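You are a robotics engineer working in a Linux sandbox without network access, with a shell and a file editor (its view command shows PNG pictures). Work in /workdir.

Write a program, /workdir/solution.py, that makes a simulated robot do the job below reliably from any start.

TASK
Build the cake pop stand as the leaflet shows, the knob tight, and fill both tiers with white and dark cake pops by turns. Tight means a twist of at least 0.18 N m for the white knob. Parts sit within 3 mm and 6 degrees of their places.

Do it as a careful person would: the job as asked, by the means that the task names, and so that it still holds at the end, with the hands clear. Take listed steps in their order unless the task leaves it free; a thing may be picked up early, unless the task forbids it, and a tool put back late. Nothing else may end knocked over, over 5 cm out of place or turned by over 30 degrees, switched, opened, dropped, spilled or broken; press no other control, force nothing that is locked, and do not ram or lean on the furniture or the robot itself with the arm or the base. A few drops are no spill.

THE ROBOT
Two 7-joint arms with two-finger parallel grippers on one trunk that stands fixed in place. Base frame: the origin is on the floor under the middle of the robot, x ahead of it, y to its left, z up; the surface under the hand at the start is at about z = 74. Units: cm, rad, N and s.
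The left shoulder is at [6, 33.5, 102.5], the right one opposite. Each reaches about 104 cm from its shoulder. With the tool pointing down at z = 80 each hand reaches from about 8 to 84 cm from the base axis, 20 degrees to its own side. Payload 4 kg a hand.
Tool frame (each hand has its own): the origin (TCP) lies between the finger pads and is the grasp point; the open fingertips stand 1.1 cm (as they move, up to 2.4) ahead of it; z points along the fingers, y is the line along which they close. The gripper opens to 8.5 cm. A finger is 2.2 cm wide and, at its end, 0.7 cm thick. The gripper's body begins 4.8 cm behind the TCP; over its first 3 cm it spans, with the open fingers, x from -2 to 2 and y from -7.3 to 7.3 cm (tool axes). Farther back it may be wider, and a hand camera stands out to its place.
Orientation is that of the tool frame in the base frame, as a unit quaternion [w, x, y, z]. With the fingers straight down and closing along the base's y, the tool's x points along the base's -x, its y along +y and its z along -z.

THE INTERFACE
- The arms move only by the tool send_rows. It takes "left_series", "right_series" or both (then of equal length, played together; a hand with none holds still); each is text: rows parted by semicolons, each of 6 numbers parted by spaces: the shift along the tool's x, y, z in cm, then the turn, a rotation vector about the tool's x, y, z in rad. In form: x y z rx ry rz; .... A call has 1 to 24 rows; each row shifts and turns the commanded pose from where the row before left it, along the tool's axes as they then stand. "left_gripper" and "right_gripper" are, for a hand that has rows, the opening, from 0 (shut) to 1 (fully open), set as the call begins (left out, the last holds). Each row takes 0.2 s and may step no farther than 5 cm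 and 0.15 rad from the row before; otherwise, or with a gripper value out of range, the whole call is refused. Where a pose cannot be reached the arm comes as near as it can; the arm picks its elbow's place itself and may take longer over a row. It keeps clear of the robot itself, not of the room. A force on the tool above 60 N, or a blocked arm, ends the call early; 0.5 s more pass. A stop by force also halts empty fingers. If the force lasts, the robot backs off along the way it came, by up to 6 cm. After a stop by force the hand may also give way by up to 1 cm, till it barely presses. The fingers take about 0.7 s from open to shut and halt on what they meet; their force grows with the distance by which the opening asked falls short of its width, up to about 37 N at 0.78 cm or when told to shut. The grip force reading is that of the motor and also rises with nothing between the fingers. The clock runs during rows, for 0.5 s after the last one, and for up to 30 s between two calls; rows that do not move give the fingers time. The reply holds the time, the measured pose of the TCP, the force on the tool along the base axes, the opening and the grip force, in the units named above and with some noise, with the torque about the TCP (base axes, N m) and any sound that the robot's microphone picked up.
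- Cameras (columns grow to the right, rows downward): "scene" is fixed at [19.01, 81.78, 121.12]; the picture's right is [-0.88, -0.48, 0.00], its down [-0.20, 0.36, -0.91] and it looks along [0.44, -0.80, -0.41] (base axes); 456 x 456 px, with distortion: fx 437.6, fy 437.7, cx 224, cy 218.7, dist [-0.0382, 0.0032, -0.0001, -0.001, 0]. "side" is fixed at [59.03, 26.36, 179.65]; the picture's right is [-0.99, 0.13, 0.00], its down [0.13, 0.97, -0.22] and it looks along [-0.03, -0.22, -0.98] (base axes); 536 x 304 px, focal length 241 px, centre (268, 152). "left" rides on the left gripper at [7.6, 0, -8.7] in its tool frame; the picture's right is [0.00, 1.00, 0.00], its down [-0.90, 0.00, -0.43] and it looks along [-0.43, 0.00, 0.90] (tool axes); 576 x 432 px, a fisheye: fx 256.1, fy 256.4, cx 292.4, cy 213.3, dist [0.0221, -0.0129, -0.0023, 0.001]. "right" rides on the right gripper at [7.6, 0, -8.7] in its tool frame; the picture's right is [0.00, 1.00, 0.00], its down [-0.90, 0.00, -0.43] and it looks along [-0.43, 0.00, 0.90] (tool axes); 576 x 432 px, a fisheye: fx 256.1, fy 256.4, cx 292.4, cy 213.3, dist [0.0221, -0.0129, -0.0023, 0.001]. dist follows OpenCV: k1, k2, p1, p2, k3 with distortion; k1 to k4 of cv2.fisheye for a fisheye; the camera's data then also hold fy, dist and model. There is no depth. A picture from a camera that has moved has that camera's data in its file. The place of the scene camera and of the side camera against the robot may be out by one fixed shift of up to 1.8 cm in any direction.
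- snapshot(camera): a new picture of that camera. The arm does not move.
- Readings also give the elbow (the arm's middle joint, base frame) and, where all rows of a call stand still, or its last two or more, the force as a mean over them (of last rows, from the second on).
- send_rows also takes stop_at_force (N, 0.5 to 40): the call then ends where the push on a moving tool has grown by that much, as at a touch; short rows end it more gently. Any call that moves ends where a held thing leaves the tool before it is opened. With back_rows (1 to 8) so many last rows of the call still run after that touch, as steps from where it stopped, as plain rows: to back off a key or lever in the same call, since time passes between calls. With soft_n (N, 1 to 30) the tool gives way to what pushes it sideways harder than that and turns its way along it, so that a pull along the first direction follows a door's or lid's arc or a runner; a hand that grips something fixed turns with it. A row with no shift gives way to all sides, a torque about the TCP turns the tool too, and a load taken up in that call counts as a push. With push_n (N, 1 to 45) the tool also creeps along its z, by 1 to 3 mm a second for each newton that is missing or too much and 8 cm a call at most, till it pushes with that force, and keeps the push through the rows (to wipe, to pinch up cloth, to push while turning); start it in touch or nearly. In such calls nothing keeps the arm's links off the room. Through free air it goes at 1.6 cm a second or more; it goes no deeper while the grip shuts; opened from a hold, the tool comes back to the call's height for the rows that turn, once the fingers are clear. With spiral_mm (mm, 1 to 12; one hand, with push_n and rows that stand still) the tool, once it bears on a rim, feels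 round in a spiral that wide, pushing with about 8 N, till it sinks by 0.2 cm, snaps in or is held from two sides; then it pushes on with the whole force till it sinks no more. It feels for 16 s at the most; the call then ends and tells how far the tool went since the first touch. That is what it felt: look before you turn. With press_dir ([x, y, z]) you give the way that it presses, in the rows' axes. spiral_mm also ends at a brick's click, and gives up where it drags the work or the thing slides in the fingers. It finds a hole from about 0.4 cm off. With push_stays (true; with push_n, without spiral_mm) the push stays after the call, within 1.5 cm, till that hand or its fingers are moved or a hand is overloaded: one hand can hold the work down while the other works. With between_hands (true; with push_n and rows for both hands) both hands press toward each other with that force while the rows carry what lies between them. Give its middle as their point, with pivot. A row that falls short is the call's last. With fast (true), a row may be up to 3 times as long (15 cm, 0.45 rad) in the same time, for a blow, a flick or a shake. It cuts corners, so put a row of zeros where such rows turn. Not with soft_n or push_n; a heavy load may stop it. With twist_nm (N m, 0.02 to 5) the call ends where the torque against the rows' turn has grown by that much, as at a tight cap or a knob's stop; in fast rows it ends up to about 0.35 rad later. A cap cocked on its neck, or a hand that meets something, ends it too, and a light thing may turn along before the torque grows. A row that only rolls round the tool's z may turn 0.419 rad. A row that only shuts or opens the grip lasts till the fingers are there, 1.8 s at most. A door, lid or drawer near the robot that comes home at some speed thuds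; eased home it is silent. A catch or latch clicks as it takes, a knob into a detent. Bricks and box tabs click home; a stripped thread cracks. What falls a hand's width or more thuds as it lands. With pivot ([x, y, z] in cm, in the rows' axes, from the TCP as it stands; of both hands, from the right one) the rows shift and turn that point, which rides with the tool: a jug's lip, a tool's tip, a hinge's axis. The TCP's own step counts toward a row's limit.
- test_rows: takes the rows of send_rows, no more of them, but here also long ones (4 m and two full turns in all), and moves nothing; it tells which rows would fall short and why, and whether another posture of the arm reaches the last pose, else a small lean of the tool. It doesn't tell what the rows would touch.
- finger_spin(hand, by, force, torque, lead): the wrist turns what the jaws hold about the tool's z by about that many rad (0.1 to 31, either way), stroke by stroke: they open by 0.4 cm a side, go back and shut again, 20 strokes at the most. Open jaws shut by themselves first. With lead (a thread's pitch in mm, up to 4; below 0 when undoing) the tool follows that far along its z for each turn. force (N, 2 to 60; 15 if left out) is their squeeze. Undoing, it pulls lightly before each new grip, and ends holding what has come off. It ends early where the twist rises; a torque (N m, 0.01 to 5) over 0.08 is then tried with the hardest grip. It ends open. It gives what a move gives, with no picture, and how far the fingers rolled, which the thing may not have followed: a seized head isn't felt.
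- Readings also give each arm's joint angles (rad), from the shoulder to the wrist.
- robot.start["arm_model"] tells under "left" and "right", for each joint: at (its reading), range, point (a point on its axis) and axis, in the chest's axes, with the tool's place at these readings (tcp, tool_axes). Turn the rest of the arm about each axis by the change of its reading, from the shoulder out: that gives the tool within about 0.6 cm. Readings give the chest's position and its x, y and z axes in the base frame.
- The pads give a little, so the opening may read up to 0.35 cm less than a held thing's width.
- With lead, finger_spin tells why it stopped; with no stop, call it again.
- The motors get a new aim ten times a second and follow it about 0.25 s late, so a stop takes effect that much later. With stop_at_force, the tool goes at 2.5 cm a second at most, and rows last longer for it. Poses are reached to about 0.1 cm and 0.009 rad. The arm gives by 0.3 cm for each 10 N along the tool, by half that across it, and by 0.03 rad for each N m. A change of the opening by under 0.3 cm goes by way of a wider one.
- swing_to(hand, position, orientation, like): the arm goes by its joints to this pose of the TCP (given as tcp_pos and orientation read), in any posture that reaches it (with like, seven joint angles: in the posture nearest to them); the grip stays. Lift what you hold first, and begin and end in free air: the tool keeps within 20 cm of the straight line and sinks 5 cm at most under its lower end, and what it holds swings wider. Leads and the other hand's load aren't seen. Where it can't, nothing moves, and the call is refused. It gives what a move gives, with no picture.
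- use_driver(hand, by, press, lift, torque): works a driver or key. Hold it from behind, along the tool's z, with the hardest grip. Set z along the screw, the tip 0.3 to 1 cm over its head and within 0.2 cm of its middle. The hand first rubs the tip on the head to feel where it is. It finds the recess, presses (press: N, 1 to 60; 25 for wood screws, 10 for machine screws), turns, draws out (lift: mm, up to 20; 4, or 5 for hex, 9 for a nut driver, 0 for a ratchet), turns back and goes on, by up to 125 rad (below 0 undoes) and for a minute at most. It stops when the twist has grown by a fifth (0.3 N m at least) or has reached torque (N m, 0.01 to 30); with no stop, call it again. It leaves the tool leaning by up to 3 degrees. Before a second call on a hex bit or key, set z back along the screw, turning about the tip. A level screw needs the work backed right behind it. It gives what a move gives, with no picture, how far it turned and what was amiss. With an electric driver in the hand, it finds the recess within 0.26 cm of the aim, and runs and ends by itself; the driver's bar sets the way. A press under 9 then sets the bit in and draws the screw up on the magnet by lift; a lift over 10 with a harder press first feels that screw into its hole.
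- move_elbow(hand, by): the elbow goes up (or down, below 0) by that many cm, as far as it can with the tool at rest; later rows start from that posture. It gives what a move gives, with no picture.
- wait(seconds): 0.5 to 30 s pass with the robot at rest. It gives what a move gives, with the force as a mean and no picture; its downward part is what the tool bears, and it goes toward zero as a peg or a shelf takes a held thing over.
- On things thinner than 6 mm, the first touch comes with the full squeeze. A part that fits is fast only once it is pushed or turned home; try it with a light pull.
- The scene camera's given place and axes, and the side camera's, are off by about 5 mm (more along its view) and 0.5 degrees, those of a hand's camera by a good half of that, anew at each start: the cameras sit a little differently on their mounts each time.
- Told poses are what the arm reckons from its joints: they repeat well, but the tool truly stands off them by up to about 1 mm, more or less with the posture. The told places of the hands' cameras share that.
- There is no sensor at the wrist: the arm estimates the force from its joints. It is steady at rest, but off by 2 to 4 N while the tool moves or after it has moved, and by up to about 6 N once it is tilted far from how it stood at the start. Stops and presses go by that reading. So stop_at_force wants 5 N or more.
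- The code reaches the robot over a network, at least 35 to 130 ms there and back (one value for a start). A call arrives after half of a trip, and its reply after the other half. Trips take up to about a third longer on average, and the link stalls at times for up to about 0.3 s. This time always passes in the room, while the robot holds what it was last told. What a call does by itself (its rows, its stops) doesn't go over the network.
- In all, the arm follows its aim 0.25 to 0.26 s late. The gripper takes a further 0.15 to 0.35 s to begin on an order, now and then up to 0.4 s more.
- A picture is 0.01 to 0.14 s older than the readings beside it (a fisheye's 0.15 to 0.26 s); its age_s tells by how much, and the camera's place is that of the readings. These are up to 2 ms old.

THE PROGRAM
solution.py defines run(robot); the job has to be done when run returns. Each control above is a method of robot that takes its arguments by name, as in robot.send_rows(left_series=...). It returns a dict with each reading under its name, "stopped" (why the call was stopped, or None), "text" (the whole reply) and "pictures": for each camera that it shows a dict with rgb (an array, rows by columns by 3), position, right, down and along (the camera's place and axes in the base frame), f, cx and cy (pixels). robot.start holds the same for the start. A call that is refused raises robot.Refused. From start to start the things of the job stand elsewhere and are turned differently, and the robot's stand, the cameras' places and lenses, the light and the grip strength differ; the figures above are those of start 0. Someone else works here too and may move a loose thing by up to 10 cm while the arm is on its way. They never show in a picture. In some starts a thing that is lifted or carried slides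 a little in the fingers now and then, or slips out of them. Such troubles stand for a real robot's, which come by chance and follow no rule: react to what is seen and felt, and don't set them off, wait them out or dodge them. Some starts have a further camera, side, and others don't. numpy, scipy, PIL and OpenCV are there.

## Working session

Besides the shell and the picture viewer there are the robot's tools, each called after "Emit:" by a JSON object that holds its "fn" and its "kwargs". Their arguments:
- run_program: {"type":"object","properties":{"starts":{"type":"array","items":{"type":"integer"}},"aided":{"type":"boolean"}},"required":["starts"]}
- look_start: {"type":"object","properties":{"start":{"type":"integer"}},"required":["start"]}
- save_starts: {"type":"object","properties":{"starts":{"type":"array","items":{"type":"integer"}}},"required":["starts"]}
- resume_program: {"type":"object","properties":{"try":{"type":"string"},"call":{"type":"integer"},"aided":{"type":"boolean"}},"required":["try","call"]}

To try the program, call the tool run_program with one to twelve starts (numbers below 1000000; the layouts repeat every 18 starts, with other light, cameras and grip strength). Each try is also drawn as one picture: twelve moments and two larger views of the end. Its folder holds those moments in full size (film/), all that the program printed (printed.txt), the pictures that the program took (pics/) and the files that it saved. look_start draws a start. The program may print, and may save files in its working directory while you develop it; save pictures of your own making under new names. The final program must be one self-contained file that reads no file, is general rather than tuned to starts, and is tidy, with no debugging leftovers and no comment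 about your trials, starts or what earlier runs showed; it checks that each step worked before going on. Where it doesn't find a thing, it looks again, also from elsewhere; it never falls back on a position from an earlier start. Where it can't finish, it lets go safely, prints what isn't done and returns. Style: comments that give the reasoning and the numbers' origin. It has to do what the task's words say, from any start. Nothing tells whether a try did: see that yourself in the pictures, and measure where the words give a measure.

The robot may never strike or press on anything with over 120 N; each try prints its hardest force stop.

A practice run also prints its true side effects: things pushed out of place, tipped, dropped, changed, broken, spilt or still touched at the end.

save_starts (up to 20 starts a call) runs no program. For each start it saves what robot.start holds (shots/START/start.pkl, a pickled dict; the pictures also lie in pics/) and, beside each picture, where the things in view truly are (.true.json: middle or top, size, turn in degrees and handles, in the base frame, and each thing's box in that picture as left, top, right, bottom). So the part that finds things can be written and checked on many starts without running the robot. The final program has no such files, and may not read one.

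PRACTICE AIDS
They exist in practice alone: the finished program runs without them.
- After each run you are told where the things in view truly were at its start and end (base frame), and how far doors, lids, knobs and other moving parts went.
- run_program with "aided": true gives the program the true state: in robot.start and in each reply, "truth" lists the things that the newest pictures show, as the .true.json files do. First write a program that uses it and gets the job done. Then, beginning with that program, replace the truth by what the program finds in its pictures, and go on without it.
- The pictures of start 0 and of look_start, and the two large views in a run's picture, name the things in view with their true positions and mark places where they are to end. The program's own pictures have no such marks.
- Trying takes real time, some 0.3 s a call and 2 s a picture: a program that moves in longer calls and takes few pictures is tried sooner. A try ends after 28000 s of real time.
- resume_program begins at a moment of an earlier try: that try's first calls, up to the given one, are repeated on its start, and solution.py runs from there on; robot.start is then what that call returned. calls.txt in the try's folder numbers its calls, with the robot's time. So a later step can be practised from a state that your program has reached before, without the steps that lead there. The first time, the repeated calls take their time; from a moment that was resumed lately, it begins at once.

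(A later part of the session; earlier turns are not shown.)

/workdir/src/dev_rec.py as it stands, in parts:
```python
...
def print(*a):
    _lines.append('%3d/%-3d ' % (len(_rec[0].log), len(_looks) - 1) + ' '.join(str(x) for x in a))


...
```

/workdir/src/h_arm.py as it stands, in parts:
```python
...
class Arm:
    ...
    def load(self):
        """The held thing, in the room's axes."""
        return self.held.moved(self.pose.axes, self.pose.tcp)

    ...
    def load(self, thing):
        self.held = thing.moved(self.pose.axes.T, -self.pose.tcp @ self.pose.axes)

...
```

Emit:
{"fn": "run_program", "kwargs": {"starts": [124,125,126,127,128,129,130,131,132,133,134,135]}}

```text
start 124: the program ran to its end; ended at 1478 s after 696 calls; force stops 0; side effects: none; picture: runs/025_start124/film.png
truly, at the start (base frame, cm): round stand foot middle [56.7, 6.0, 80.7], turned -91.0 degrees; white column middle [50.3, 21.7, 76.0], turned 171.0 degrees; upper tier middle [58.7, 35.8, 76.6], turned 87.0 degrees; brass collar middle [41.1, 31.3, 74.6], turned 113.0 degrees; white cake pop middle [50.5, -11.5, 75.0], turned 12.0 degrees; dark cake pop middle [50.3, -34.8, 75.0], turned 55.0 degrees; white cake pop middle [46.8, -22.8, 75.0], turned 13.0 degrees; dark cake pop middle [62.4, -9.0, 80.0], turned -90.0 degrees; white cake pop middle [62.4, -15.9, 80.0], turned -90.0 degrees; dark cake pop middle [62.3, -30.0, 80.0], turned -90.0 degrees; white cake pop middle [62.4, -23.1, 80.0], turned -90.0 degrees; dark cake pop middle [69.3, -19.4, 80.0], turned -90.0 degrees; white cake pop middle [77.8, -21.2, 75.0], turned -141.0 degrees; dark cake pop middle [71.3, -6.7, 75.0], turned -11.0 degrees; white knob middle [67.7, 24.9, 75.9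], turned 29.0 degrees; drying block middle [62.4, -19.5, 75.8], turned -90.0 degrees
truly, at the end (base frame, cm): round stand foot middle [56.0, 5.6, 80.7], turned -99.0 degrees; white column middle [56.0, 5.6, 78.8], turned 13.0 degrees; upper tier middle [56.0, 5.6, 83.0], turned 171.0 degrees; brass collar middle [55.9, 5.5, 85.8], turned 61.0 degrees; white cake pop middle [49.9, 10.4, 80.3], turned 68.0 degrees; dark cake pop middle [56.8, 13.3, 80.3], turned -51.0 degrees; white cake pop middle [63.4, 8.4, 80.3], turned 23.0 degrees; dark cake pop middle [53.0, 3.6, 86.7], turned 165.0 degrees; white cake pop middle [58.4, 2.4, 86.7], turned 105.0 degrees; dark cake pop middle [59.3, 8.0, 86.7], turned 45.0 degrees; white cake pop middle [54.1, 8.7, 86.7], turned -62.0 degrees; dark cake pop middle [62.2, 0.9, 80.3], turned -76.0 degrees; white cake pop middle [54.7, -1.9, 80.3], turned -158.0 degrees; dark cake pop middle [49.1, 2.8, 80.3], turned -126.0 degrees; white knob middle [56.0, 5.6, 87.9], turned -91.0 degrees; stand parts tray middle [62.4, 30.0, 74.5], turned -90.0 degrees
Trouble: the controller broke the call off; the robot may have moved.
The knob has borne a twist of about 0.30 N m.
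The stand is built and filled.

start 125: the program ran to its end; ended at 1338 s after 628 calls; force stops 0; side effects: none; picture: runs/025_start125/film.png
truly, at the start (base frame, cm): round stand foot middle [61.7, 16.5, 80.7], turned -88.0 degrees; white column middle [86.5, 40.1, 76.0], turned 108.0 degrees; upper tier middle [71.1, 41.2, 76.6], turned -3.0 degrees; brass collar middle [59.7, 45.2, 75.0], turned -175.0 degrees; white cake pop middle [60.5, -2.4, 80.0], turned -90.0 degrees; dark cake pop middle [45.7, -12.7, 75.0], turned -11.0 degrees; white cake pop middle [53.1, -8.1, 75.0], turned 171.0 degrees; dark cake pop middle [67.4, 1.0, 80.0], turned -90.0 degrees; white cake pop middle [67.4, -5.9, 80.0], turned -90.0 degrees; dark cake pop middle [67.3, -20.1, 80.0], turned -90.0 degrees; white cake pop middle [67.4, -13.1, 80.0], turned -90.0 degrees; dark cake pop middle [74.3, -9.4, 80.0], turned -90.0 degrees; white cake pop middle [81.4, -16.7, 75.0], turned 2.0 degrees; dark cake pop middle [74.9, 4.0, 75.0], turned 98.0 degrees; white knob middle [73.4, 33.0, 75.9], turned -90.0 degrees; drying block middle [67.4, -9.5, 75.8], turned -90.0 degrees
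truly, at the end (base frame, cm): round stand foot middle [61.7, 16.0, 80.7], turned -94.0 degrees; white column middle [61.7, 16.0, 78.8], turned 28.0 degrees; upper tier middle [61.7, 16.0, 83.0], turned -5.0 degrees; brass collar middle [61.7, 16.1, 85.8], turned -140.0 degrees; white cake pop middle [64.5, 13.1, 86.7], turned -149.0 degrees; dark cake pop middle [62.1, 23.4, 80.3], turned 10.0 degrees; white cake pop middle [61.2, 8.6, 80.3], turned 139.0 degrees; dark cake pop middle [64.7, 18.5, 86.7], turned 1.0 degrees; white cake pop middle [68.5, 19.1, 80.3], turned -120.0 degrees; dark cake pop middle [58.6, 13.4, 86.7], turned 45.0 degrees; white cake pop middle [59.5, 19.1, 86.7], turned 0.0 degrees; dark cake pop middle [67.9, 12.0, 80.3], turned -74.0 degrees; white cake pop middle [55.5, 20.1, 80.3], turned 83.0 degrees; dark cake pop middle [55.0, 12.7, 80.3], turned 56.0 degrees; white knob middle [61.7, 16.0, 87.9], turned -179.0 degrees; churn bridge middle [58.1, -76.5, 79.3], turned -90.0 degrees
Trouble: the brass collar has left the left hand.
Trouble: the controller broke the call off; the robot may have moved.
The knob has borne a twist of about 0.31 N m.
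The stand is built and filled.

start 126: the program ran to its end; ended at 1375 s after 641 calls; force stops 0; side effects: none; picture: runs/025_start126/film.png
truly, at the start (base frame, cm): round stand foot middle [58.6, 5.0, 80.7], turned -91.0 degrees; white column middle [56.4, 23.0, 76.4], turned -90.0 degrees; upper tier middle [62.4, 34.2, 76.6], turned -90.0 degrees; brass collar middle [65.6, 45.8, 74.6], turned -89.0 degrees; white cake pop middle [44.7, -20.4, 75.0], turned 180.0 degrees; dark cake pop middle [50.9, -24.6, 75.0], turned -15.0 degrees; white cake pop middle [55.3, -19.5, 80.0], turned -90.0 degrees; dark cake pop middle [62.4, -9.0, 80.0], turned -90.0 degrees; white cake pop middle [62.4, -15.9, 80.0], turned -90.0 degrees; dark cake pop middle [62.3, -30.0, 80.0], turned -90.0 degrees; white cake pop middle [62.4, -23.1, 80.0], turned -90.0 degrees; dark cake pop middle [69.3, -19.4, 80.0], turned -90.0 degrees; white cake pop middle [83.1, -18.4, 75.0], turned -18.0 degrees; dark cake pop middle [69.3, -12.4, 80.0], turned -90.0 degrees; white knob middle [68.4, 23.0, 75.9], turned -90.0 degrees; stand parts tray middle [62.4, 30.0, 74.5], turned -90.0 degrees
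truly, at the end (base frame, cm): round stand foot middle [57.5, 5.0, 80.7], turned -101.0 degrees; white column middle [57.5, 5.1, 78.8], turned -56.0 degrees; upper tier middle [57.5, 5.0, 83.0], turned -98.0 degrees; brass collar middle [57.5, 5.0, 85.8], turned -115.0 degrees; white cake pop middle [56.2, -2.3, 80.3], turned 170.0 degrees; dark cake pop middle [50.5, 2.6, 80.3], turned 83.0 degrees; white cake pop middle [65.0, 7.6, 80.3], turned -105.0 degrees; dark cake pop middle [54.3, 2.7, 86.7], turned 150.0 degrees; white cake pop middle [59.8, 1.6, 86.7], turned -45.0 degrees; dark cake pop middle [60.5, 7.3, 86.7], turned 30.0 degrees; white cake pop middle [55.0, 8.3, 86.7], turned -60.0 degrees; dark cake pop middle [63.5, 0.1, 80.3], turned -75.0 degrees; white cake pop middle [51.9, 10.0, 80.3], turned 50.0 degrees; dark cake pop middle [58.6, 12.6, 80.3], turned 165.0 degrees; white knob middle [57.5, 5.0, 87.9], turned -141.0 degrees; stand parts tray middle [62.4, 30.0, 74.5], turned -90.0 degrees
Trouble: the controller broke the call off; the robot may have moved.
The knob has borne a twist of about 0.30 N m.
Trouble: the foot is not where it was.
The stand is built and filled.

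start 127: the program ran to its end; ended at 1444 s after 661 calls; force stops 0; side effects: none; picture: runs/025_start127/film.png
truly, at the start (base frame, cm): round stand foot middle [63.5, 10.8, 80.7], turned -92.0 degrees; white column middle [54.7, 33.2, 76.0], turned 39.0 degrees; upper tier middle [71.9, 36.8, 76.6], turned -180.0 degrees; brass collar middle [61.3, 41.7, 75.0], turned -118.0 degrees; white cake pop middle [60.5, -7.4, 80.0], turned -90.0 degrees; dark cake pop middle [60.3, -21.4, 80.0], turned -90.0 degrees; white cake pop middle [47.0, -5.8, 75.0], turned -7.0 degrees; dark cake pop middle [67.4, -4.1, 80.0], turned -90.0 degrees; white cake pop middle [67.4, -10.9, 80.0], turned -90.0 degrees; dark cake pop middle [67.3, -25.0, 80.0], turned -90.0 degrees; white cake pop middle [67.4, -18.1, 80.0], turned -90.0 degrees; dark cake pop middle [85.1, -15.4, 75.0], turned 82.0 degrees; white cake pop middle [87.7, -22.1, 75.0], turned 95.0 degrees; dark cake pop middle [74.3, -7.4, 80.0], turned -90.0 degrees; white knob middle [75.2, 28.2, 75.9], turned -90.0 degrees; drying block middle [67.4, -14.5, 75.8], turned -90.0 degrees
truly, at the end (base frame, cm): round stand foot middle [63.8, 11.2, 80.7], turned -91.0 degrees; white column middle [63.8, 11.1, 78.8], turned 25.0 degrees; upper tier middle [63.7, 11.1, 83.0], turned 87.0 degrees; brass collar middle [63.8, 11.1, 85.8], turned 134.0 degrees; white cake pop middle [66.2, 8.3, 86.7], turned -135.0 degrees; dark cake pop middle [60.9, 8.5, 86.7], turned -149.0 degrees; white cake pop middle [61.1, 13.7, 86.7], turned -102.0 degrees; dark cake pop middle [66.9, 13.7, 86.7], turned -15.0 degrees; white cake pop middle [70.5, 15.0, 80.3], turned -137.0 degrees; dark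 cake pop middle [64.0, 18.6, 80.3], turned -106.0 degrees; white cake pop middle [63.7, 3.8, 80.3], turned 75.0 degrees; dark cake pop middle [57.0, 7.4, 80.3], turned 164.0 degrees; white cake pop middle [57.5, 15.1, 80.3], turned 98.0 degrees; dark cake pop middle [70.5, 7.4, 80.3], turned -75.0 degrees; white knob middle [63.8, 11.2, 87.9], turned -98.0 degrees
Trouble: the white column is not where it was.
Trouble: the controller broke the call off; the robot may have moved.
The knob has borne a twist of about 0.30 N m.
The stand is built and filled.

start 128: the program ran to its end; ended at 1526 s after 709 calls; force stops 0; side effects: none; picture: runs/025_start128/film.png
truly, at the start (base frame, cm): round stand foot middle [64.1, 10.4, 80.7], turned -81.0 degrees; white column middle [69.2, 28.5, 76.4], turned -108.0 degrees; upper tier middle [66.3, 40.9, 76.6], turned -2.0 degrees; brass collar middle [54.7, 27.6, 74.6], turned 8.0 degrees; white cake pop middle [61.5, 2.2, 77.6], turned 155.0 degrees; dark cake pop middle [53.1, -31.3, 75.0], turned -157.0 degrees; white cake pop middle [58.4, -17.1, 77.9], turned 8.0 degrees; dark cake pop middle [67.4, -4.0, 80.0], turned -90.0 degrees; white cake pop middle [67.4, -10.9, 80.0], turned -90.0 degrees; dark cake pop middle [67.3, -25.1, 80.0], turned -90.0 degrees; white cake pop middle [67.4, -18.1, 80.0], turned -90.0 degrees; dark cake pop middle [81.4, -13.9, 75.0], turned 45.0 degrees; white cake pop middle [74.4, -21.5, 80.0], turned -90.0 degrees; dark cake pop middle [74.3, -7.4, 80.0], turned -90.0 degrees; white knob middle [74.5, 28.0, 75.9], turned -90.0 degrees; stand parts tray middle [68.5, 35.0, 74.5], turned -90.0 degrees
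truly, at the end (base frame, cm): round stand foot middle [63.8, 10.3, 80.7], turned -85.0 degrees; white column middle [63.8, 10.3, 78.8], turned -148.0 degrees; upper tier middle [63.8, 10.4, 83.0], turned 4.0 degrees; brass collar middle [63.8, 10.3, 85.8], turned -48.0 degrees; white cake pop middle [61.2, 12.8, 86.7], turned -153.0 degrees; dark cake pop middle [61.3, 7.8, 86.7], turned 170.0 degrees; white cake pop middle [57.1, 13.7, 80.3], turned -22.0 degrees; dark cake pop middle [66.4, 13.3, 86.7], turned -15.0 degrees; white cake pop middle [67.0, 7.9, 86.7], turned -90.0 degrees; dark cake pop middle [63.2, 17.7, 80.3], turned -105.0 degrees; white cake pop middle [70.3, 14.5, 80.3], turned -135.0 degrees; dark cake pop middle [57.7, 6.2, 80.3], turned 109.0 degrees; white cake pop middle [64.2, 2.8, 80.3], turned -60.0 degrees; dark cake pop middle [70.9, 7.3, 80.3], turned -75.0 degrees; white knob middle [63.8, 10.3, 87.9], turned -179.0 degrees; stand parts tray middle [68.5, 35.0, 74.5], turned -90.0 degrees
Trouble: the white cake pop did not stay where it was put.
Trouble: the controller broke the call off; the robot may have moved.
The knob has borne a twist of about 0.30 N m.
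Trouble: the foot is not where it was.
Trouble: the white cake pop is not where it was.
The stand is built and filled.

start 129: the program ran to its end; ended at 1535 s after 730 calls; force stops 0; side effects: none; picture: runs/025_start129/film.png
truly, at the start (base frame, cm): round stand foot middle [58.8, -5.8, 80.7], turned -92.0 degrees; white column middle [49.8, 11.1, 76.0], turned -118.0 degrees; upper tier middle [59.7, 23.0, 76.6], turned 118.0 degrees; brass collar middle [70.4, 29.7, 75.0], turned -130.0 degrees; white cake pop middle [48.6, -23.4, 75.0], turned 153.0 degrees; dark cake pop middle [40.3, -32.2, 75.0], turned 10.0 degrees; white cake pop middle [46.9, -31.1, 75.0], turned -72.0 degrees; dark cake pop middle [62.4, -19.0, 80.0], turned -90.0 degrees; white cake pop middle [62.5, -25.9, 80.0], turned -90.0 degrees; dark cake pop middle [62.3, -40.0, 80.0], turned -90.0 degrees; white cake pop middle [62.4, -33.1, 80.0], turned -90.0 degrees; dark cake pop middle [69.3, -29.4, 80.0], turned -90.0 degrees; white cake pop middle [69.4, -36.5, 80.0], turned -90.0 degrees; dark cake pop middle [69.3, -22.4, 80.0], turned -90.0 degrees; white knob middle [68.4, 13.0, 75.9], turned -90.0 degrees; stand parts tray middle [62.4, 20.0, 74.5], turned -90.0 degrees
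truly, at the end (base frame, cm): round stand foot middle [57.8, -5.7, 80.7], turned -102.0 degrees; white column middle [57.8, -5.7, 78.8], turned -55.0 degrees; upper tier middle [57.8, -5.8, 83.0], turned -100.0 degrees; brass collar middle [57.8, -5.8, 85.8], turned 56.0 degrees; white cake pop middle [51.9, -0.6, 80.3], turned 36.0 degrees; dark cake pop middle [50.8, -8.2, 80.3], turned 85.0 degrees; white cake pop middle [65.0, -3.6, 80.3], turned -27.0 degrees; dark cake pop middle [61.2, -3.5, 86.7], turned 0.0 degrees; white cake pop middle [59.9, -9.1, 86.7], turned -45.0 degrees; dark cake pop middle [54.8, -7.7, 86.7], turned 60.0 degrees; white cake pop middle [55.3, -2.8, 86.7], turned 89.0 degrees; dark cake pop middle [59.5, 2.0, 80.3], turned -60.0 degrees; white cake pop middle [56.0, -13.1, 80.3], turned -134.0 degrees; dark cake pop middle [63.3, -10.7, 80.3], turned 105.0 degrees; white knob middle [57.8, -5.7, 87.9], turned -120.0 degrees; drying block middle [62.4, -29.5, 75.8], turned -90.0 degrees
Trouble: the fingers closed to 0.0 cm on the brass collar.
Trouble: the controller broke the call off; the robot may have moved.
The knob has borne a twist of about 0.30 N m.
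Trouble: the foot is not where it was.
Trouble: the white cake pop does not fit its place as it is held.
The stand is built and filled.

start 130: the program ran to its end; ended at 1397 s after 633 calls; force stops 0; side effects: none; picture: runs/025_start130/film.png
truly, at the start (base frame, cm): round stand foot middle [65.0, 15.8, 80.7], turned -99.0 degrees; white column middle [67.1, 34.2, 76.4], turned 118.0 degrees; upper tier middle [70.0, 44.8, 76.6], turned -25.0 degrees; brass collar middle [59.1, 37.4, 75.0], turned -92.0 degrees; white cake pop middle [46.2, 0.5, 75.0], turned -81.0 degrees; dark cake pop middle [53.7, -25.4, 75.0], turned -81.0 degrees; white cake pop middle [55.8, -7.4, 75.0], turned -176.0 degrees; dark cake pop middle [67.4, 1.0, 80.0], turned -90.0 degrees; white cake pop middle [67.4, -5.9, 80.0], turned -90.0 degrees; dark cake pop middle [67.3, -20.0, 80.0], turned -90.0 degrees; white cake pop middle [67.4, -13.1, 80.0], turned -90.0 degrees; dark cake pop middle [74.3, -9.4, 80.0], turned -90.0 degrees; white cake pop middle [74.4, -16.5, 80.0], turned -90.0 degrees; dark cake pop middle [74.3, -2.4, 80.0], turned -90.0 degrees; white knob middle [75.9, 32.8, 75.9], turned 158.0 degrees; drying block middle [67.4, -9.5, 75.8], turned -90.0 degrees
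truly, at the end (base frame, cm): round stand foot middle [65.0, 16.1, 80.7], turned -101.0 degrees; white column middle [65.1, 16.0, 78.8], turned 107.0 degrees; upper tier middle [65.1, 16.1, 83.0], turned -101.0 degrees; brass collar middle [65.1, 16.0, 85.8], turned -59.0 degrees; white cake pop middle [63.5, 8.3, 80.3], turned 135.0 degrees; dark cake pop middle [57.8, 13.3, 80.3], turned 127.0 degrees; white cake pop middle [59.2, 20.8, 80.3], turned -9.0 degrees; dark cake pop middle [68.5, 18.2, 86.7], turned -15.0 degrees; white cake pop middle [67.1, 13.1, 86.7], turned -134.0 degrees; dark cake pop middle [62.1, 14.2, 86.7], turned 16.0 degrees; white cake pop middle [63.2, 19.1, 86.7], turned -165.0 degrees; dark cake pop middle [70.6, 11.0, 80.3], turned -89.0 degrees; white cake pop middle [72.6, 18.7, 80.3], turned -121.0 degrees; dark cake pop middle [66.7, 23.6, 80.3], turned 150.0 degrees; white knob middle [65.0, 16.1, 87.9], turned 95.0 degrees; churn bridge middle [58.1, -76.5, 79.3], turned -90.0 degrees
Trouble: the controller broke the call off; the robot may have moved.
The knob has borne a twist of about 0.30 N m.
Trouble: the white cake pop is not where it was.
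The stand is built and filled.

start 131: the program ran to its end; ended at 1333 s after 600 calls; force stops 0; side effects: none; picture: runs/025_start131/film.png
truly, at the start (base frame, cm): round stand foot middle [57.5, 5.0, 80.7], turned -95.0 degrees; white column middle [49.7, 23.8, 76.0], turned -104.0 degrees; upper tier middle [65.3, 36.0, 76.6], turned 171.0 degrees; brass collar middle [49.7, 34.9, 74.6], turned -158.0 degrees; white cake pop middle [53.1, -12.0, 77.7], turned 151.0 degrees; dark cake pop middle [55.3, -26.4, 80.0], turned -90.0 degrees; white cake pop middle [49.1, -19.2, 75.0], turned 162.0 degrees; dark cake pop middle [62.4, -9.1, 80.0], turned -90.0 degrees; white cake pop middle [62.4, -15.9, 80.0], turned -90.0 degrees; dark cake pop middle [62.3, -30.0, 80.0], turned -90.0 degrees; white cake pop middle [62.4, -23.1, 80.0], turned -90.0 degrees; dark cake pop middle [69.3, -19.4, 80.0], turned -90.0 degrees; white cake pop middle [82.3, -19.4, 75.0], turned 60.0 degrees; dark cake pop middle [71.1, -14.6, 77.9], turned -97.0 degrees; white knob middle [68.4, 23.0, 75.9], turned -90.0 degrees; drying block middle [62.4, -19.5, 75.8], turned -90.0 degrees
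truly, at the end (base frame, cm): round stand foot middle [57.6, 5.0, 80.7], turned -97.0 degrees; white column middle [57.7, 4.9, 78.8], turned -52.0 degrees; upper tier middle [57.6, 4.9, 83.0], turned -95.0 degrees; brass collar middle [57.7, 4.9, 85.8], turned 152.0 degrees; white cake pop middle [64.6, 7.7, 80.3], turned 67.0 degrees; dark cake pop middle [64.0, 0.5, 80.3], turned -105.0 degrees; white cake pop middle [57.0, -2.5, 80.3], turned 145.0 degrees; dark cake pop middle [55.0, 2.4, 86.7], turned 173.0 degrees; white cake pop middle [60.4, 1.8, 86.7], turned 120.0 degrees; dark cake pop middle [60.8, 7.5, 86.7], turned 30.0 degrees; white cake pop middle [55.5, 7.8, 86.7], turned -45.0 degrees; dark cake pop middle [50.8, 1.8, 80.3], turned -60.0 degrees; white cake pop middle [51.7, 9.4, 80.3], turned 50.0 degrees; dark cake pop middle [58.5, 12.3, 80.3], turned -44.0 degrees; white knob middle [57.6, 5.0, 87.9], turned -144.0 degrees; stand parts tray middle [62.4, 30.0, 74.5], turned -90.0 degrees
Trouble: the controller broke the call off; the robot may have moved.
The knob has borne a twist of about 0.30 N m.
Trouble: the fingers met something on the way to the dark cake pop.
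The stand is built and filled.

start 132: the program ran to its end; ended at 1399 s after 665 calls; force stops 0; side effects: none; picture: runs/025_start132/film.png
truly, at the start (base frame, cm): round stand foot middle [62.2, 0.4, 80.7], turned -94.0 degrees; white column middle [54.3, 24.1, 76.0], turned 88.0 degrees; upper tier middle [67.9, 30.0, 76.6], turned -88.0 degrees; brass collar middle [63.2, 21.6, 75.0], turned -44.0 degrees; white cake pop middle [58.2, -16.7, 79.5], turned 110.0 degrees; dark cake pop middle [57.1, -34.0, 75.0], turned 0.0 degrees; white cake pop middle [47.4, -27.0, 75.0], turned 168.0 degrees; dark cake pop middle [67.4, -14.0, 80.0], turned -90.0 degrees; white cake pop middle [67.5, -20.9, 80.0], turned -90.0 degrees; dark cake pop middle [67.3, -35.0, 80.0], turned -90.0 degrees; white cake pop middle [67.4, -28.1, 80.0], turned -90.0 degrees; dark cake pop middle [80.0, -25.3, 75.0], turned -175.0 degrees; white cake pop middle [85.4, -36.4, 75.0], turned 116.0 degrees; dark cake pop middle [74.3, -17.4, 80.0], turned -90.0 degrees; white knob middle [73.6, 21.7, 75.9], turned 149.0 degrees; drying block middle [67.4, -24.5, 75.8], turned -90.0 degrees
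truly, at the end (base frame, cm): round stand foot middle [61.2, 0.8, 80.7], turned -102.0 degrees; white column middle [61.2, 0.7, 78.8], turned -67.0 degrees; upper tier middle [61.2, 0.7, 83.0], turned -103.0 degrees; brass collar middle [61.1, 0.7, 85.8], turned 140.0 degrees; white cake pop middle [63.0, -2.2, 86.7], turned -100.0 degrees; dark cake pop middle [62.8, 8.3, 80.3], turned 19.0 degrees; white cake pop middle [59.1, 3.6, 86.7], turned 5.0 degrees; dark cake pop middle [58.2, -1.1, 86.7], turned -120.0 degrees; white cake pop middle [68.7, 3.0, 80.3], turned -137.0 degrees; dark cake pop middle [64.6, 3.0, 86.7], turned 30.0 degrees; white cake pop middle [59.4, -6.5, 80.3], turned 76.0 degrees; dark cake pop middle [54.0, -1.4, 80.3], turned 84.0 degrees; white cake pop middle [55.3, 5.7, 80.3], turned 41.0 degrees; dark cake pop middle [66.7, -4.2, 80.3], turned -60.0 degrees; white knob middle [61.2, 0.8, 87.9], turned 40.0 degrees
Trouble: the controller broke the call off; the robot may have moved.
The knob has borne a twist of about 0.30 N m.
Trouble: the white cake pop did not stay where it was put.
The stand is built and filled.

start 133: the program ran to its end; ended at 1397 s after 642 calls; force stops 0; side effects: none; picture: runs/025_start133/film.png
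truly, at the start (base frame, cm): round stand foot middle [63.3, 21.2, 80.7], turned -98.0 degrees; white column middle [51.8, 44.7, 76.0], turned -169.0 degrees; upper tier middle [67.4, 49.2, 76.6], turned -90.0 degrees; brass collar middle [55.0, 38.6, 74.6], turned -22.0 degrees; white cake pop middle [60.5, 2.6, 80.0], turned -90.0 degrees; dark cake pop middle [45.8, -9.0, 75.0], turned 15.0 degrees; white cake pop middle [53.1, 0.9, 75.0], turned -20.0 degrees; dark cake pop middle [67.4, 6.0, 80.0], turned -90.0 degrees; white cake pop middle [67.4, -0.9, 80.0], turned -90.0 degrees; dark cake pop middle [67.3, -15.0, 80.0], turned -90.0 degrees; white cake pop middle [67.4, -8.1, 80.0], turned -90.0 degrees; dark cake pop middle [80.8, 0.2, 75.0], turned -40.0 degrees; white cake pop middle [74.4, -11.4, 80.0], turned -90.0 degrees; dark cake pop middle [74.3, 2.6, 80.0], turned -90.0 degrees; white knob middle [75.5, 44.2, 75.9], turned 57.0 degrees; drying block middle [67.4, -4.5, 75.8], turned -90.0 degrees
truly, at the end (base frame, cm): round stand foot middle [63.3, 21.4, 80.7], turned -99.0 degrees; white column middle [63.3, 21.4, 78.8], turned -78.0 degrees; upper tier middle [63.3, 21.4, 83.0], turned -101.0 degrees; brass collar middle [63.3, 21.4, 85.8], turned 12.0 degrees; white cake pop middle [65.6, 18.1, 86.7], turned -120.0 degrees; dark cake pop middle [64.6, 28.8, 80.3], turned 10.0 degrees; white cake pop middle [62.3, 14.0, 80.3], turned 161.0 degrees; dark cake pop middle [66.7, 23.6, 86.7], turned 15.0 degrees; white cake pop middle [61.2, 24.8, 86.7], turned 45.0 degrees; dark cake pop middle [69.4, 16.8, 80.3], turned 15.0 degrees; white cake pop middle [70.4, 24.2, 80.3], turned -120.0 degrees; dark cake pop middle [56.3, 18.7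, 80.3], turned 1.0 degrees; white cake pop middle [57.3, 25.9, 80.3], turned -150.0 degrees; dark cake pop middle [60.4, 19.4, 86.7], turned -75.0 degrees; white knob middle [63.3, 21.4, 87.9], turned 42.0 degrees; churn bridge middle [58.1, -71.5, 79.3], turned -90.0 degrees
Trouble: the controller broke the call off; the robot may have moved.
The knob has borne a twist of about 0.30 N m.
The stand is built and filled.

start 134: the program ran to its end; ended at 1256 s after 600 calls; force stops 0; side effects: none; picture: runs/025_start134/film.png
truly, at the start (base frame, cm): round stand foot middle [62.4, 21.6, 80.7], turned -92.0 degrees; white column middle [73.8, 45.1, 76.4], turned -86.0 degrees; upper tier middle [63.7, 51.0, 76.6], turned 9.0 degrees; brass collar middle [67.9, 41.9, 75.0], turned 156.0 degrees; white cake pop middle [50.9, 2.4, 75.0], turned -177.0 degrees; dark cake pop middle [60.3, -11.4, 80.0], turned -90.0 degrees; white cake pop middle [60.3, -4.5, 80.0], turned -90.0 degrees; dark cake pop middle [67.4, 6.0, 80.0], turned -90.0 degrees; white cake pop middle [67.4, -0.9, 80.0], turned -90.0 degrees; dark cake pop middle [67.3, -15.0, 80.0], turned -90.0 degrees; white cake pop middle [67.4, -8.1, 80.0], turned -90.0 degrees; dark cake pop middle [74.3, -4.4, 80.0], turned -90.0 degrees; white cake pop middle [84.5, -6.4, 75.0], turned 169.0 degrees; dark cake pop middle [74.3, 2.6, 80.0], turned -90.0 degrees; white knob middle [74.2, 36.8, 75.9], turned 44.0 degrees; churn bridge middle [58.1, -71.5, 79.3], turned -90.0 degrees
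truly, at the end (base frame, cm): round stand foot middle [62.5, 21.7, 80.7], turned -93.0 degrees; white column middle [62.5, 21.7, 78.8], turned -131.0 degrees; upper tier middle [62.6, 21.7, 83.0], turned 177.0 degrees; brass collar middle [62.5, 21.8, 85.8], turned -147.0 degrees; white cake pop middle [62.3, 14.3, 80.3], turned 141.0 degrees; dark cake pop middle [59.6, 19.0, 86.7], turned -180.0 degrees; white cake pop middle [65.2, 18.7, 86.7], turned -60.0 degrees; dark cake pop middle [65.5, 24.6, 86.7], turned 15.0 degrees; white cake pop middle [60.3, 24.5, 86.7], turned -75.0 degrees; dark cake pop middle [63.0, 29.1, 80.3], turned -105.0 degrees; white cake pop middle [69.1, 25.2, 80.3], turned -120.0 degrees; dark cake pop middle [55.9, 18.4, 80.3], turned -75.0 degrees; white cake pop middle [56.1, 25.6, 80.3], turned 56.0 degrees; dark cake pop middle [68.9, 17.5, 80.3], turned -15.0 degrees; white knob middle [62.5, 21.7, 87.9], turned -87.0 degrees; churn bridge middle [58.1, -71.5, 79.3], turned -90.0 degrees
Trouble: the controller broke the call off; the robot may have moved.
The knob has borne a twist of about 0.30 N m.
The stand is built and filled.

start 135: the program ran to its end; ended at 1470 s after 706 calls; force stops 0; side effects: none; picture: runs/025_start135/film.png
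truly, at the start (base frame, cm): round stand foot middle [62.4, 16.1, 80.7], turned -98.0 degrees; white column middle [45.6, 28.4, 76.0], turned 103.0 degrees; upper tier middle [67.4, 44.2, 76.6], turned -90.0 degrees; brass collar middle [75.4, 39.9, 75.0], turned -168.0 degrees; white cake pop middle [66.3, 8.0, 77.3], turned -162.0 degrees; dark cake pop middle [54.7, -17.9, 75.0], turned 35.0 degrees; white cake pop middle [53.1, -7.6, 75.0], turned 117.0 degrees; dark cake pop middle [67.4, 0.9, 80.0], turned -90.0 degrees; white cake pop middle [67.4, -6.0, 80.0], turned -90.0 degrees; dark cake pop middle [67.4, -20.1, 80.0], turned -90.0 degrees; white cake pop middle [67.4, -13.1, 80.0], turned -90.0 degrees; dark cake pop middle [74.3, -9.4, 80.0], turned -90.0 degrees; white cake pop middle [81.3, -16.4, 75.0], turned 12.0 degrees; dark cake pop middle [74.4, -2.5, 80.0], turned -90.0 degrees; white knob middle [73.4, 33.0, 75.9], turned -90.0 degrees; stand parts tray middle [67.4, 40.0, 74.5], turned -90.0 degrees
truly, at the end (base frame, cm): round stand foot middle [62.6, 16.5, 80.7], turned -98.0 degrees; white column middle [62.6, 16.6, 78.8], turned 139.0 degrees; upper tier middle [62.6, 16.5, 83.0], turned 172.0 degrees; brass collar middle [62.7, 16.5, 85.8], turned 166.0 degrees; white cake pop middle [69.8, 19.1, 80.3], turned -166.0 degrees; dark cake pop middle [59.9, 14.2, 86.7], turned -19.0 degrees; white cake pop middle [56.7, 21.1, 80.3], turned 40.0 degrees; dark cake pop middle [65.6, 19.0, 86.7], turned 0.0 degrees; white cake pop middle [65.0, 13.1, 86.7], turned -120.0 degrees; dark cake pop middle [55.7, 13.9, 80.3], turned -15.0 degrees; white cake pop middle [60.2, 19.8, 86.7], turned -164.0 degrees; dark cake pop middle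 [63.7, 23.8, 80.3], turned -135.0 degrees; white cake pop middle [61.5, 9.2, 80.3], turned 176.0 degrees; dark cake pop middle [68.8, 11.9, 80.3], turned -60.0 degrees; white knob middle [62.6, 16.5, 87.9], turned -180.0 degrees; churn bridge middle [58.1, -76.5, 79.3], turned -90.0 degrees
Trouble: the brass collar has left the left hand.
Trouble: the controller broke the call off; the robot may have moved.
Trouble: the foot is not where it was.
The knob has borne a twist of about 0.30 N m.
The stand is built and filled.
```

```bash
cd /workdir; cp solution.py bak/solution_025.py; cp -r src bak/src_025; cat runs/025_start133/printed.txt; grep -v "send_rows$\|snapshot$" runs/025_start133/calls.txt | head -40; grep -l "broke the call" runs/*/printed.txt runs/*/dev.txt | cut -c6-8 | uniq -c; uptime; nproc
```

```text
Trouble: the controller broke the call off; the robot may have moved.
The knob has borne a twist of about 0.30 N m.
The stand is built and filled.
1 6.2 s swing_to
2 12.4 s swing_to
160 357.6 s finger_spin
161 415.5 s finger_spin
169 490.9 s swing_to
212 594.5 s finger_spin
338 786.6 s swing_to
641 1397.3 s swing_to
     12 025
 06:39:30 up 21:49,  0 users,  load average: 0.04, 0.14, 0.25
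2
```

```bash
cd /workdir && for s in 124 125 126 127 128 129 130 131 132 133 134 135; do echo "$s: $(grep -v 'send_rows$\|snapshot$\|swing_to' runs/025_start$s/calls.txt | tr '\n' ';' | cut -c1-300)"; done; sed -n 125,200p runs/025_start133/calls.txt | tr '\n' ';'; ls -l --time-style=full-iso runs/025_start133/pics | awk '{print $7,$9}' | grep png | cut -c1-8,19- | sed -n 30,60p | tr '\n' ';'
```

```text
124: 140 306.4 s finger_spin;141 364.2 s finger_spin;189 544.1 s finger_spin;
125: 196 415.6 s finger_spin;197 475.2 s finger_spin;246 645.9 s finger_spin;
126: 156 334.2 s finger_spin;157 392.8 s finger_spin;206 584.2 s finger_spin;
127: 175 405.9 s finger_spin;176 465.5 s finger_spin;225 641.1 s finger_spin;
128: 208 460.5 s finger_spin;209 518.8 s finger_spin;258 687.1 s finger_spin;
129: 184 405.7 s finger_spin;185 464.0 s finger_spin;234 637.1 s finger_spin;
130: 139 309.0 s finger_spin;140 367.0 s finger_spin;189 598.1 s finger_spin;
131: 141 332.2 s finger_spin;142 389.6 s finger_spin;190 562.3 s finger_spin;
132: 145 319.2 s finger_spin;146 376.6 s finger_spin;195 556.1 s finger_spin;
133: 160 357.6 s finger_spin;161 415.5 s finger_spin;212 594.5 s finger_spin;
134: 142 314.6 s finger_spin;143 373.4 s finger_spin;192 546.1 s finger_spin;
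135: 201 427.1 s finger_spin;202 485.4 s finger_spin;286 734.2 s finger_spin;
125 242.2 s snapshot;126 243.6 s send_rows;127 245.0 s send_rows;128 246.7 s send_rows;129 248.6 s send_rows;130 254.3 s send_rows;131 255.4 s send_rows;132 255.6 s snapshot;133 257.4 s send_rows;134 263.1 s send_rows;135 266.6 s send_rows;136 268.8 s send_rows;137 271.3 s send_rows;138 273.1 s send_rows;139 276.5 s send_rows;140 276.7 s snapshot;141 278.4 s send_rows;142 278.6 s snapshot;143 279.9 s send_rows;144 281.6 s send_rows;145 285.8 s send_rows;146 287.5 s send_rows;147 289.2 s send_rows;148 291.1 s send_rows;149 291.2 s snapshot;150 297.0 s send_rows;151 297.9 s send_rows;152 299.4 s send_rows;153 299.5 s snapshot;154 301.0 s send_rows;155 303.3 s send_rows;156 303.4 s snapshot;157 304.8 s send_rows;158 306.2 s send_rows;159 307.3 s send_rows;160 357.6 s finger_spin;161 415.5 s finger_spin;162 465.4 s send_rows;163 467.5 s send_rows;164 470.9 s send_rows;165 476.6 s send_rows;166 479.8 s send_rows;167 481.1 s send_rows;168 482.8 s send_rows;169 490.9 s swing_to;170 492.6 s send_rows;171 494.7 s send_rows;172 494.9 s snapshot;173 497.6 s send_rows;174 497.8 s snapshot;175 500.7 s send_rows;176 500.9 s snapshot;177 503.6 s send_rows;178 503.8 s snapshot;179 506.3 s send_rows;180 506.5 s snapshot;181 509.2 s send_rows;182 509.4 s snapshot;183 513.0 s send_rows;184 515.0 s send_rows;185 517.2 s send_rows;186 517.4 s snapshot;187 520.1 s send_rows;188 520.4 s snapshot;189 523.4 s send_rows;190 523.5 s snapshot;191 526.3 s send_rows;192 526.4 s snapshot;193 529.0 s send_rows;194 529.2 s snapshot;195 531.9 s send_rows;196 532.1 s snapshot;197 551.3 s send_rows;198 556.9 s send_rows;199 559.4 s send_rows;200 561.7 s send_rows;00:00:00 104_left.png;00:00:00 107_left.png;00:00:00 114_left.png;00:00:00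 116_left.png;00:00:00 123_left.png;00:00:00 127_left.png;00:00:00 130_left.png;00:00:00 138_left.png;00:00:00 144_left.png;00:00:00 147_left.png;00:00:00 151_left.png;00:00:00 159_left.png;00:00:00 168_left.png;00:00:00 170_left.png;00:00:00 178_left.png;00:00:00 182_left.png;00:00:00 186_left.png;00:00:00 207_left.png;00:00:00 209_left.png;00:00:00 211_left.png;00:00:00 213_left.png;00:00:00 215_left.png;00:00:00 217_left.png;00:00:00 222_right.png;00:00:00 224_right.png;00:00:00 226_right.png;00:00:00 228_right.png;00:00:00 230_right.png;00:00:00 232_right.png;00:00:00 242_left.png;00:00:00 245_left.png;
```

```bash
cd /workdir && python3 - <<'EOF'
import glob
for f in sorted(glob.glob('runs/023*/calls.txt')+glob.glob('runs/024*/calls.txt')+glob.glob('runs/025*/calls.txt')):
    L=[l.split() for l in open(f) if l[0].isdigit()]
    out=[]
    for i,l in enumerate(L):
        if l[3]=='finger_spin':
            out.append('%.1f'%(float(l[1])-float(L[i-1][1])))
            if L[i+1][3]!='finger_spin': out.append('(next %.1f)'%(float(L[i+1][1])-float(l[1])))
    print(f[5:17],' '.join(out))
EOF
python3 - <<'EOF'
import pickle,glob
for f in sorted(glob.glob('/workdir/runs/024*/log.pkl')+glob.glob('/workdir/runs/021*/log.pkl')):
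    log=pickle.load(open(f,'rb'))
    print(f[14:26],[(round(r['t']-log[i-1][2]['t']),round(r['wall']-log[i-1][2]['wall'])) for i,(n,k,r) in enumerate(log) if n=='finger_spin' and isinstance(r,dict)])
EOF
```

```text
023_start112 49.4 59.4 67.0 (next 1.3)
023_start113 49.3 58.8 67.1 (next 1.1) 11.9 (next 1.4)
023_start114 49.2 59.0 78.5 (next 1.4)
023_start115 49.4 58.0 65.9 (next 1.5)
023_start116 49.2 58.1 68.3 (next 1.3)
023_start117 49.7 58.5 66.8 (next 1.2)
023_start118 50.0 58.7 75.6 (next 1.4)
023_start119 48.9 59.1 67.2 (next 1.2)
023_start120 50.1 58.1 66.6 (next 1.4)
023_start121 49.4 58.4 60.8 33.0 (next 1.4)
023_start122 49.4 58.4 59.2 62.3 (next 1.3)
023_start123 49.7 57.7 66.1 (next 1.3)
024_start105 50.6 55.3 (next 1.3) 67.7 16.0 (next 1.2)
024_start106 49.4 58.6 67.2 (next 1.3)
024_start111 49.1 59.7 67.8 (next 1.4)
024_start113 49.9 59.3 68.4 (next 1.4)
024_start117 50.1 58.0 67.0 (next 1.2)
024_start123 48.8 57.8 75.7 (next 1.4)
025_start124 49.4 57.8 (next 63.6) 11.9 (next 1.1)
025_start125 49.0 59.6 (next 50.3) 15.2 (next 1.4)
025_start126 49.6 58.6 (next 52.4) 27.2 (next 1.3)
025_start127 49.2 59.6 (next 55.2) 15.2 (next 1.4)
025_start128 49.0 58.3 (next 53.5) 14.4 (next 1.4)
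025_start129 49.6 58.3 (next 50.2) 14.7 (next 1.4)
025_start130 49.9 58.0 (next 64.2) 65.5 (next 1.4)
025_start131 49.1 57.4 (next 56.2) 15.0 (next 1.2)
025_start132 49.1 57.4 (next 61.1) 12.5 (next 1.4)
025_start133 50.3 57.9 (next 49.9) 15.0 (next 1.4)
025_start134 49.3 58.8 (next 55.0) 15.3 (next 1.3)
025_start135 48.8 58.3 (next 52.3) 14.2 (next 1.4)
021_start100 []
021_start101 [(18, 65)]
021_start102 [(50, 208), (58, 227), (68, 351)]
021_start103 [(49, 190), (58, 235), (68, 309)]
021_start104 [(49, 180), (58, 231), (60, 313), (60, 182)]
021_start105 [(49, 229), (59, 237), (77, 364)]
021_start106 [(49, 206), (59, 228), (67, 286), (12, 37)]
021_start107 []
021_start108 [(49, 220), (60, 270), (59, 288), (34, 158), (12, 41)]
021_start109 [(50, 189), (60, 250), (67, 331)]
021_start110 [(50, 190), (59, 241), (60, 294), (26, 87)]
021_start111 [(50, 206), (59, 268), (66, 329)]
024_start105 [(51, 205), (55, 230), (68, 236), (16, 54)]
024_start106 [(49, 136), (59, 147), (67, 219)]
024_start111 [(49, 139), (60, 150), (68, 247)]
024_start113 [(50, 152), (59, 158), (68, 250)]
024_start117 [(50, 140), (58, 145), (67, 255)]
024_start123 [(49, 138), (58, 147), (76, 276)]
```

```bash
cd /workdir && cat t_knob3.py t_end.py | head -120
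```

```text
"""Unaided tries: the knob's true angle on the thread, from the reported yaws and the tool's turn."""
import glob,json,sys,numpy as np
from scipy.spatial.transform import Rotation as Ro
CA=Ro.from_rotvec([0,-0.4443,0]).as_matrix()@Ro.from_rotvec([0,0,np.pi/2]).as_matrix()
wr=lambda a:(a+180)%360-180
def angle(run,xy,k0,f0,k1,f1):
    calls=[l.split() for l in open(f'runs/{run}/calls.txt')]
    first=[i for i,c in enumerate(calls) if c[3]=='finger_spin'][0]
    n=sum(c[3]=='snapshot' for c in calls[:first])
    pics=sorted((p for p in glob.glob(f'runs/{run}/pics/*.json') if '/000_' not in p),key=lambda p:int(p.split('/')[-1].split('_')[0]))[:n]
    T=[]
    for p in pics:
        j=json.load(open(p)); A=np.array([j['right'],j['down'],j['along']]).T@CA.T
        T.append((np.array(j['position'])-A@[7.6,0,-8.7],Ro.from_matrix(A)))
    g=[i for i,(p,_) in enumerate(T) if np.linalg.norm(p[:2]-xy)<4 and p[2]<85][-1]
    rot=np.degrees((T[-4][1]*T[g][1].inv()).as_rotvec())
    a=2160+wr(k0+rot[2]-f0-(k1-f1))
    print(run,'pictures between',len(T)-4-g,'tilt %.0f'%np.hypot(*rot[:2]),'angle %.0f'%a,'twist %.2f'%(0.0133*(a-2155)))
if __name__=='__main__':
  for s,*v in [(112,(75.9,32.8),158,-99,101,-102),(113,(68.4,23.0),-90,-95,-153,-112),(114,(73.6,21.7),149,-94,50,-95),(115,(75.5,44.2),57,-98,-15,-98),
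    (116,(74.2,36.8),44,-92,-90,-91),(117,(73.4,33.0),-90,-98,180,-98),(118,(64.9,38.5),-90,-90,-158,-91),(119,(72.8,31.2),-80,-95,-167,-96),
    (120,(75.0,40.4),9,-87,-22,-88),(121,(74.6,40.6),-164,-90,132,-89),(122,(68.3,25.7),-84,-90,-177,-91),(123,(67.8,18.3),-99,-92,166,-102)]:
    angle('023_start%d'%s,*v)
import re,sys,numpy as np
def check(name,foot,pops):
    fx,fy,fyaw=foot; out=[]
    for z,n in ((86.7,4),(80.3,6)):
        ring=sorted((((np.degrees(np.arctan2(y-fy,x-fx))-fyaw-90+15)%360-15,c,np.hypot(x-fx,y-fy)) for c,x,y,h in pops if abs(h-z)<.15))
        cs=''.join(c for _,c,_ in ring); out.append('%s %s r %.1f-%.1f'%(cs,'ok' if len(cs)==n and 'ww' not in cs+cs and 'dd' not in cs+cs else 'BAD',min(r for *_,r in ring),max(r for *_,r in ring)))
    print(name,*out,sep=' | ')
D={112:((65.2,15.4,-102),'w63.7,8.1,80.3 d58.0,13.2,80.3 w59.7,20.6,80.3 d68.6,17.7,86.7 w67.5,12.1,86.7 d62.3,13.5,86.7 w63.3,18.4,86.7 d71.1,10.5,80.3 w72.6,17.6,80.3 d66.6,22.7,80.3'),
113:((59.4,4.6,-112),'w66.9,5.9,80.3 d62.3,11.5,80.3 w56.7,-2.4,80.3 d63.2,6.0,86.7 w60.7,1.1,86.7 d63.9,-1.4,80.3 w58.0,8.4,86.7 d51.8,3.9,80.3 w54.7,10.7,80.3 d55.8,3.3,86.7'),
114:((62.5,.2,-95),'w65.0,-3.0,86.7 d63.1,7.6,80.3 w60.2,2.8,86.7 d59.8,-2.0,86.7 w69.8,3.3,80.3 d65.6,2.8,86.7 w61.6,-7.3,80.3 d55.8,-3.0,80.3 w56.5,4.6,80.3 d68.7,-4.3,80.3'),
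115:((63.6,21.3,-98),'w65.8,18.7,86.7 d64.8,28.7,80.3 w62.7,14.0,80.3 d66.8,23.9,86.7 w61.5,24.2,86.7 d69.6,16.8,80.3 w70.8,24.3,80.3 d56.8,18.5,80.3 w57.8,25.9,80.3 d60.7,19.3,86.7'),
116:((62.6,21.8,-91),'w62.7,14.2,80.3 d60.0,19.1,86.7 w65.6,19.0,86.7 d65.6,24.7,86.7 w60.4,24.4,86.7 d62.9,29.2,80.3 w69.7,25.5,80.3 d56.0,18.4,80.3 w56.2,25.5,80.3 d69.5,17.7,80.3'),
117:((62.4,16.1,-98),'w60.2,18.9,86.7 d59.7,13.8,86.7 w56.4,20.6,80.3 d65.4,18.5,86.7 w64.7,12.8,86.7 d55.5,13.4,80.3 w69.5,19.1,80.3 d68.7,11.6,80.3 w61.4,8.8,80.3 d63.4,23.4,80.3'),
118:((60.6,19.6,-91),'w60.4,12.1,80.3 d60.7,27.2,80.3 w63.2,16.6,86.7 d63.1,22.2,86.7 w58.0,22.4,86.7 d57.8,17.0,86.7 w67.4,23.1,80.3 d67.4,15.9,80.3 w54.2,23.4,80.3 d54.1,16.1,80.3'),
119:((62.7,11.1,-96),'w64.8,8.2,86.7 d55.9,7.8,80.3 w60.6,14.0,86.7 d66.0,13.5,86.7 w69.7,14.0,80.3 d63.5,18.5,80.3 w61.9,3.7,80.3 d59.4,8.9,86.7 w56.7,15.4,80.3 d68.8,6.8,80.3'),
120:((59.5,16.3,-88),'w52.6,19.9,80.3 d56.9,13.7,86.7 w62.7,13.7,86.7 d62.1,19.1,86.7 w56.9,18.6,86.7 d53.1,12.0,80.3 w66.2,20.6,80.3 d59.2,23.7,80.3 w59.9,8.4,80.3 d66.3,13.0,80.3'),
121:((61.9,21.5,-89),'w64.8,18.6,86.7 d61.6,29.0,80.3 w59.4,23.9,86.7 d64.7,24.3,86.7 w62.0,14.1,80.3 d68.8,17.9,80.3 w68.7,25.4,80.3 d55.5,17.5,80.3 w55.3,25.0,80.3 d59.4,19.0,86.7'),
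122:((54.7,5.7,-91),'w54.7,-1.7,80.3 d54.9,13.2,80.3 w48.2,9.5,80.3 d51.9,3.1,86.7 w57.6,3.1,86.7 d57.4,8.6,86.7 w52.2,8.7,86.7 d61.2,2.0,80.3 w61.4,9.2,80.3 d48.2,2.0,80.3'),
123:((53.9,1.1,-102),'w56.1,-2.1,86.7 d46.8,-1.3,80.3 w48.3,6.6,80.3 d57.4,3.2,86.7 w52.1,4.4,86.7 d50.8,-0.7,86.7 w52.4,-6.4,80.3 d59.8,-4.1,80.3 w61.0,3.6,80.3 d55.8,8.6,80.3')}
if __name__=='__main__':
    for s,(f,p) in D.items(): check(s,f,[(t[0],*map(float,t[1:].split(','))) for t in p.split()])
```

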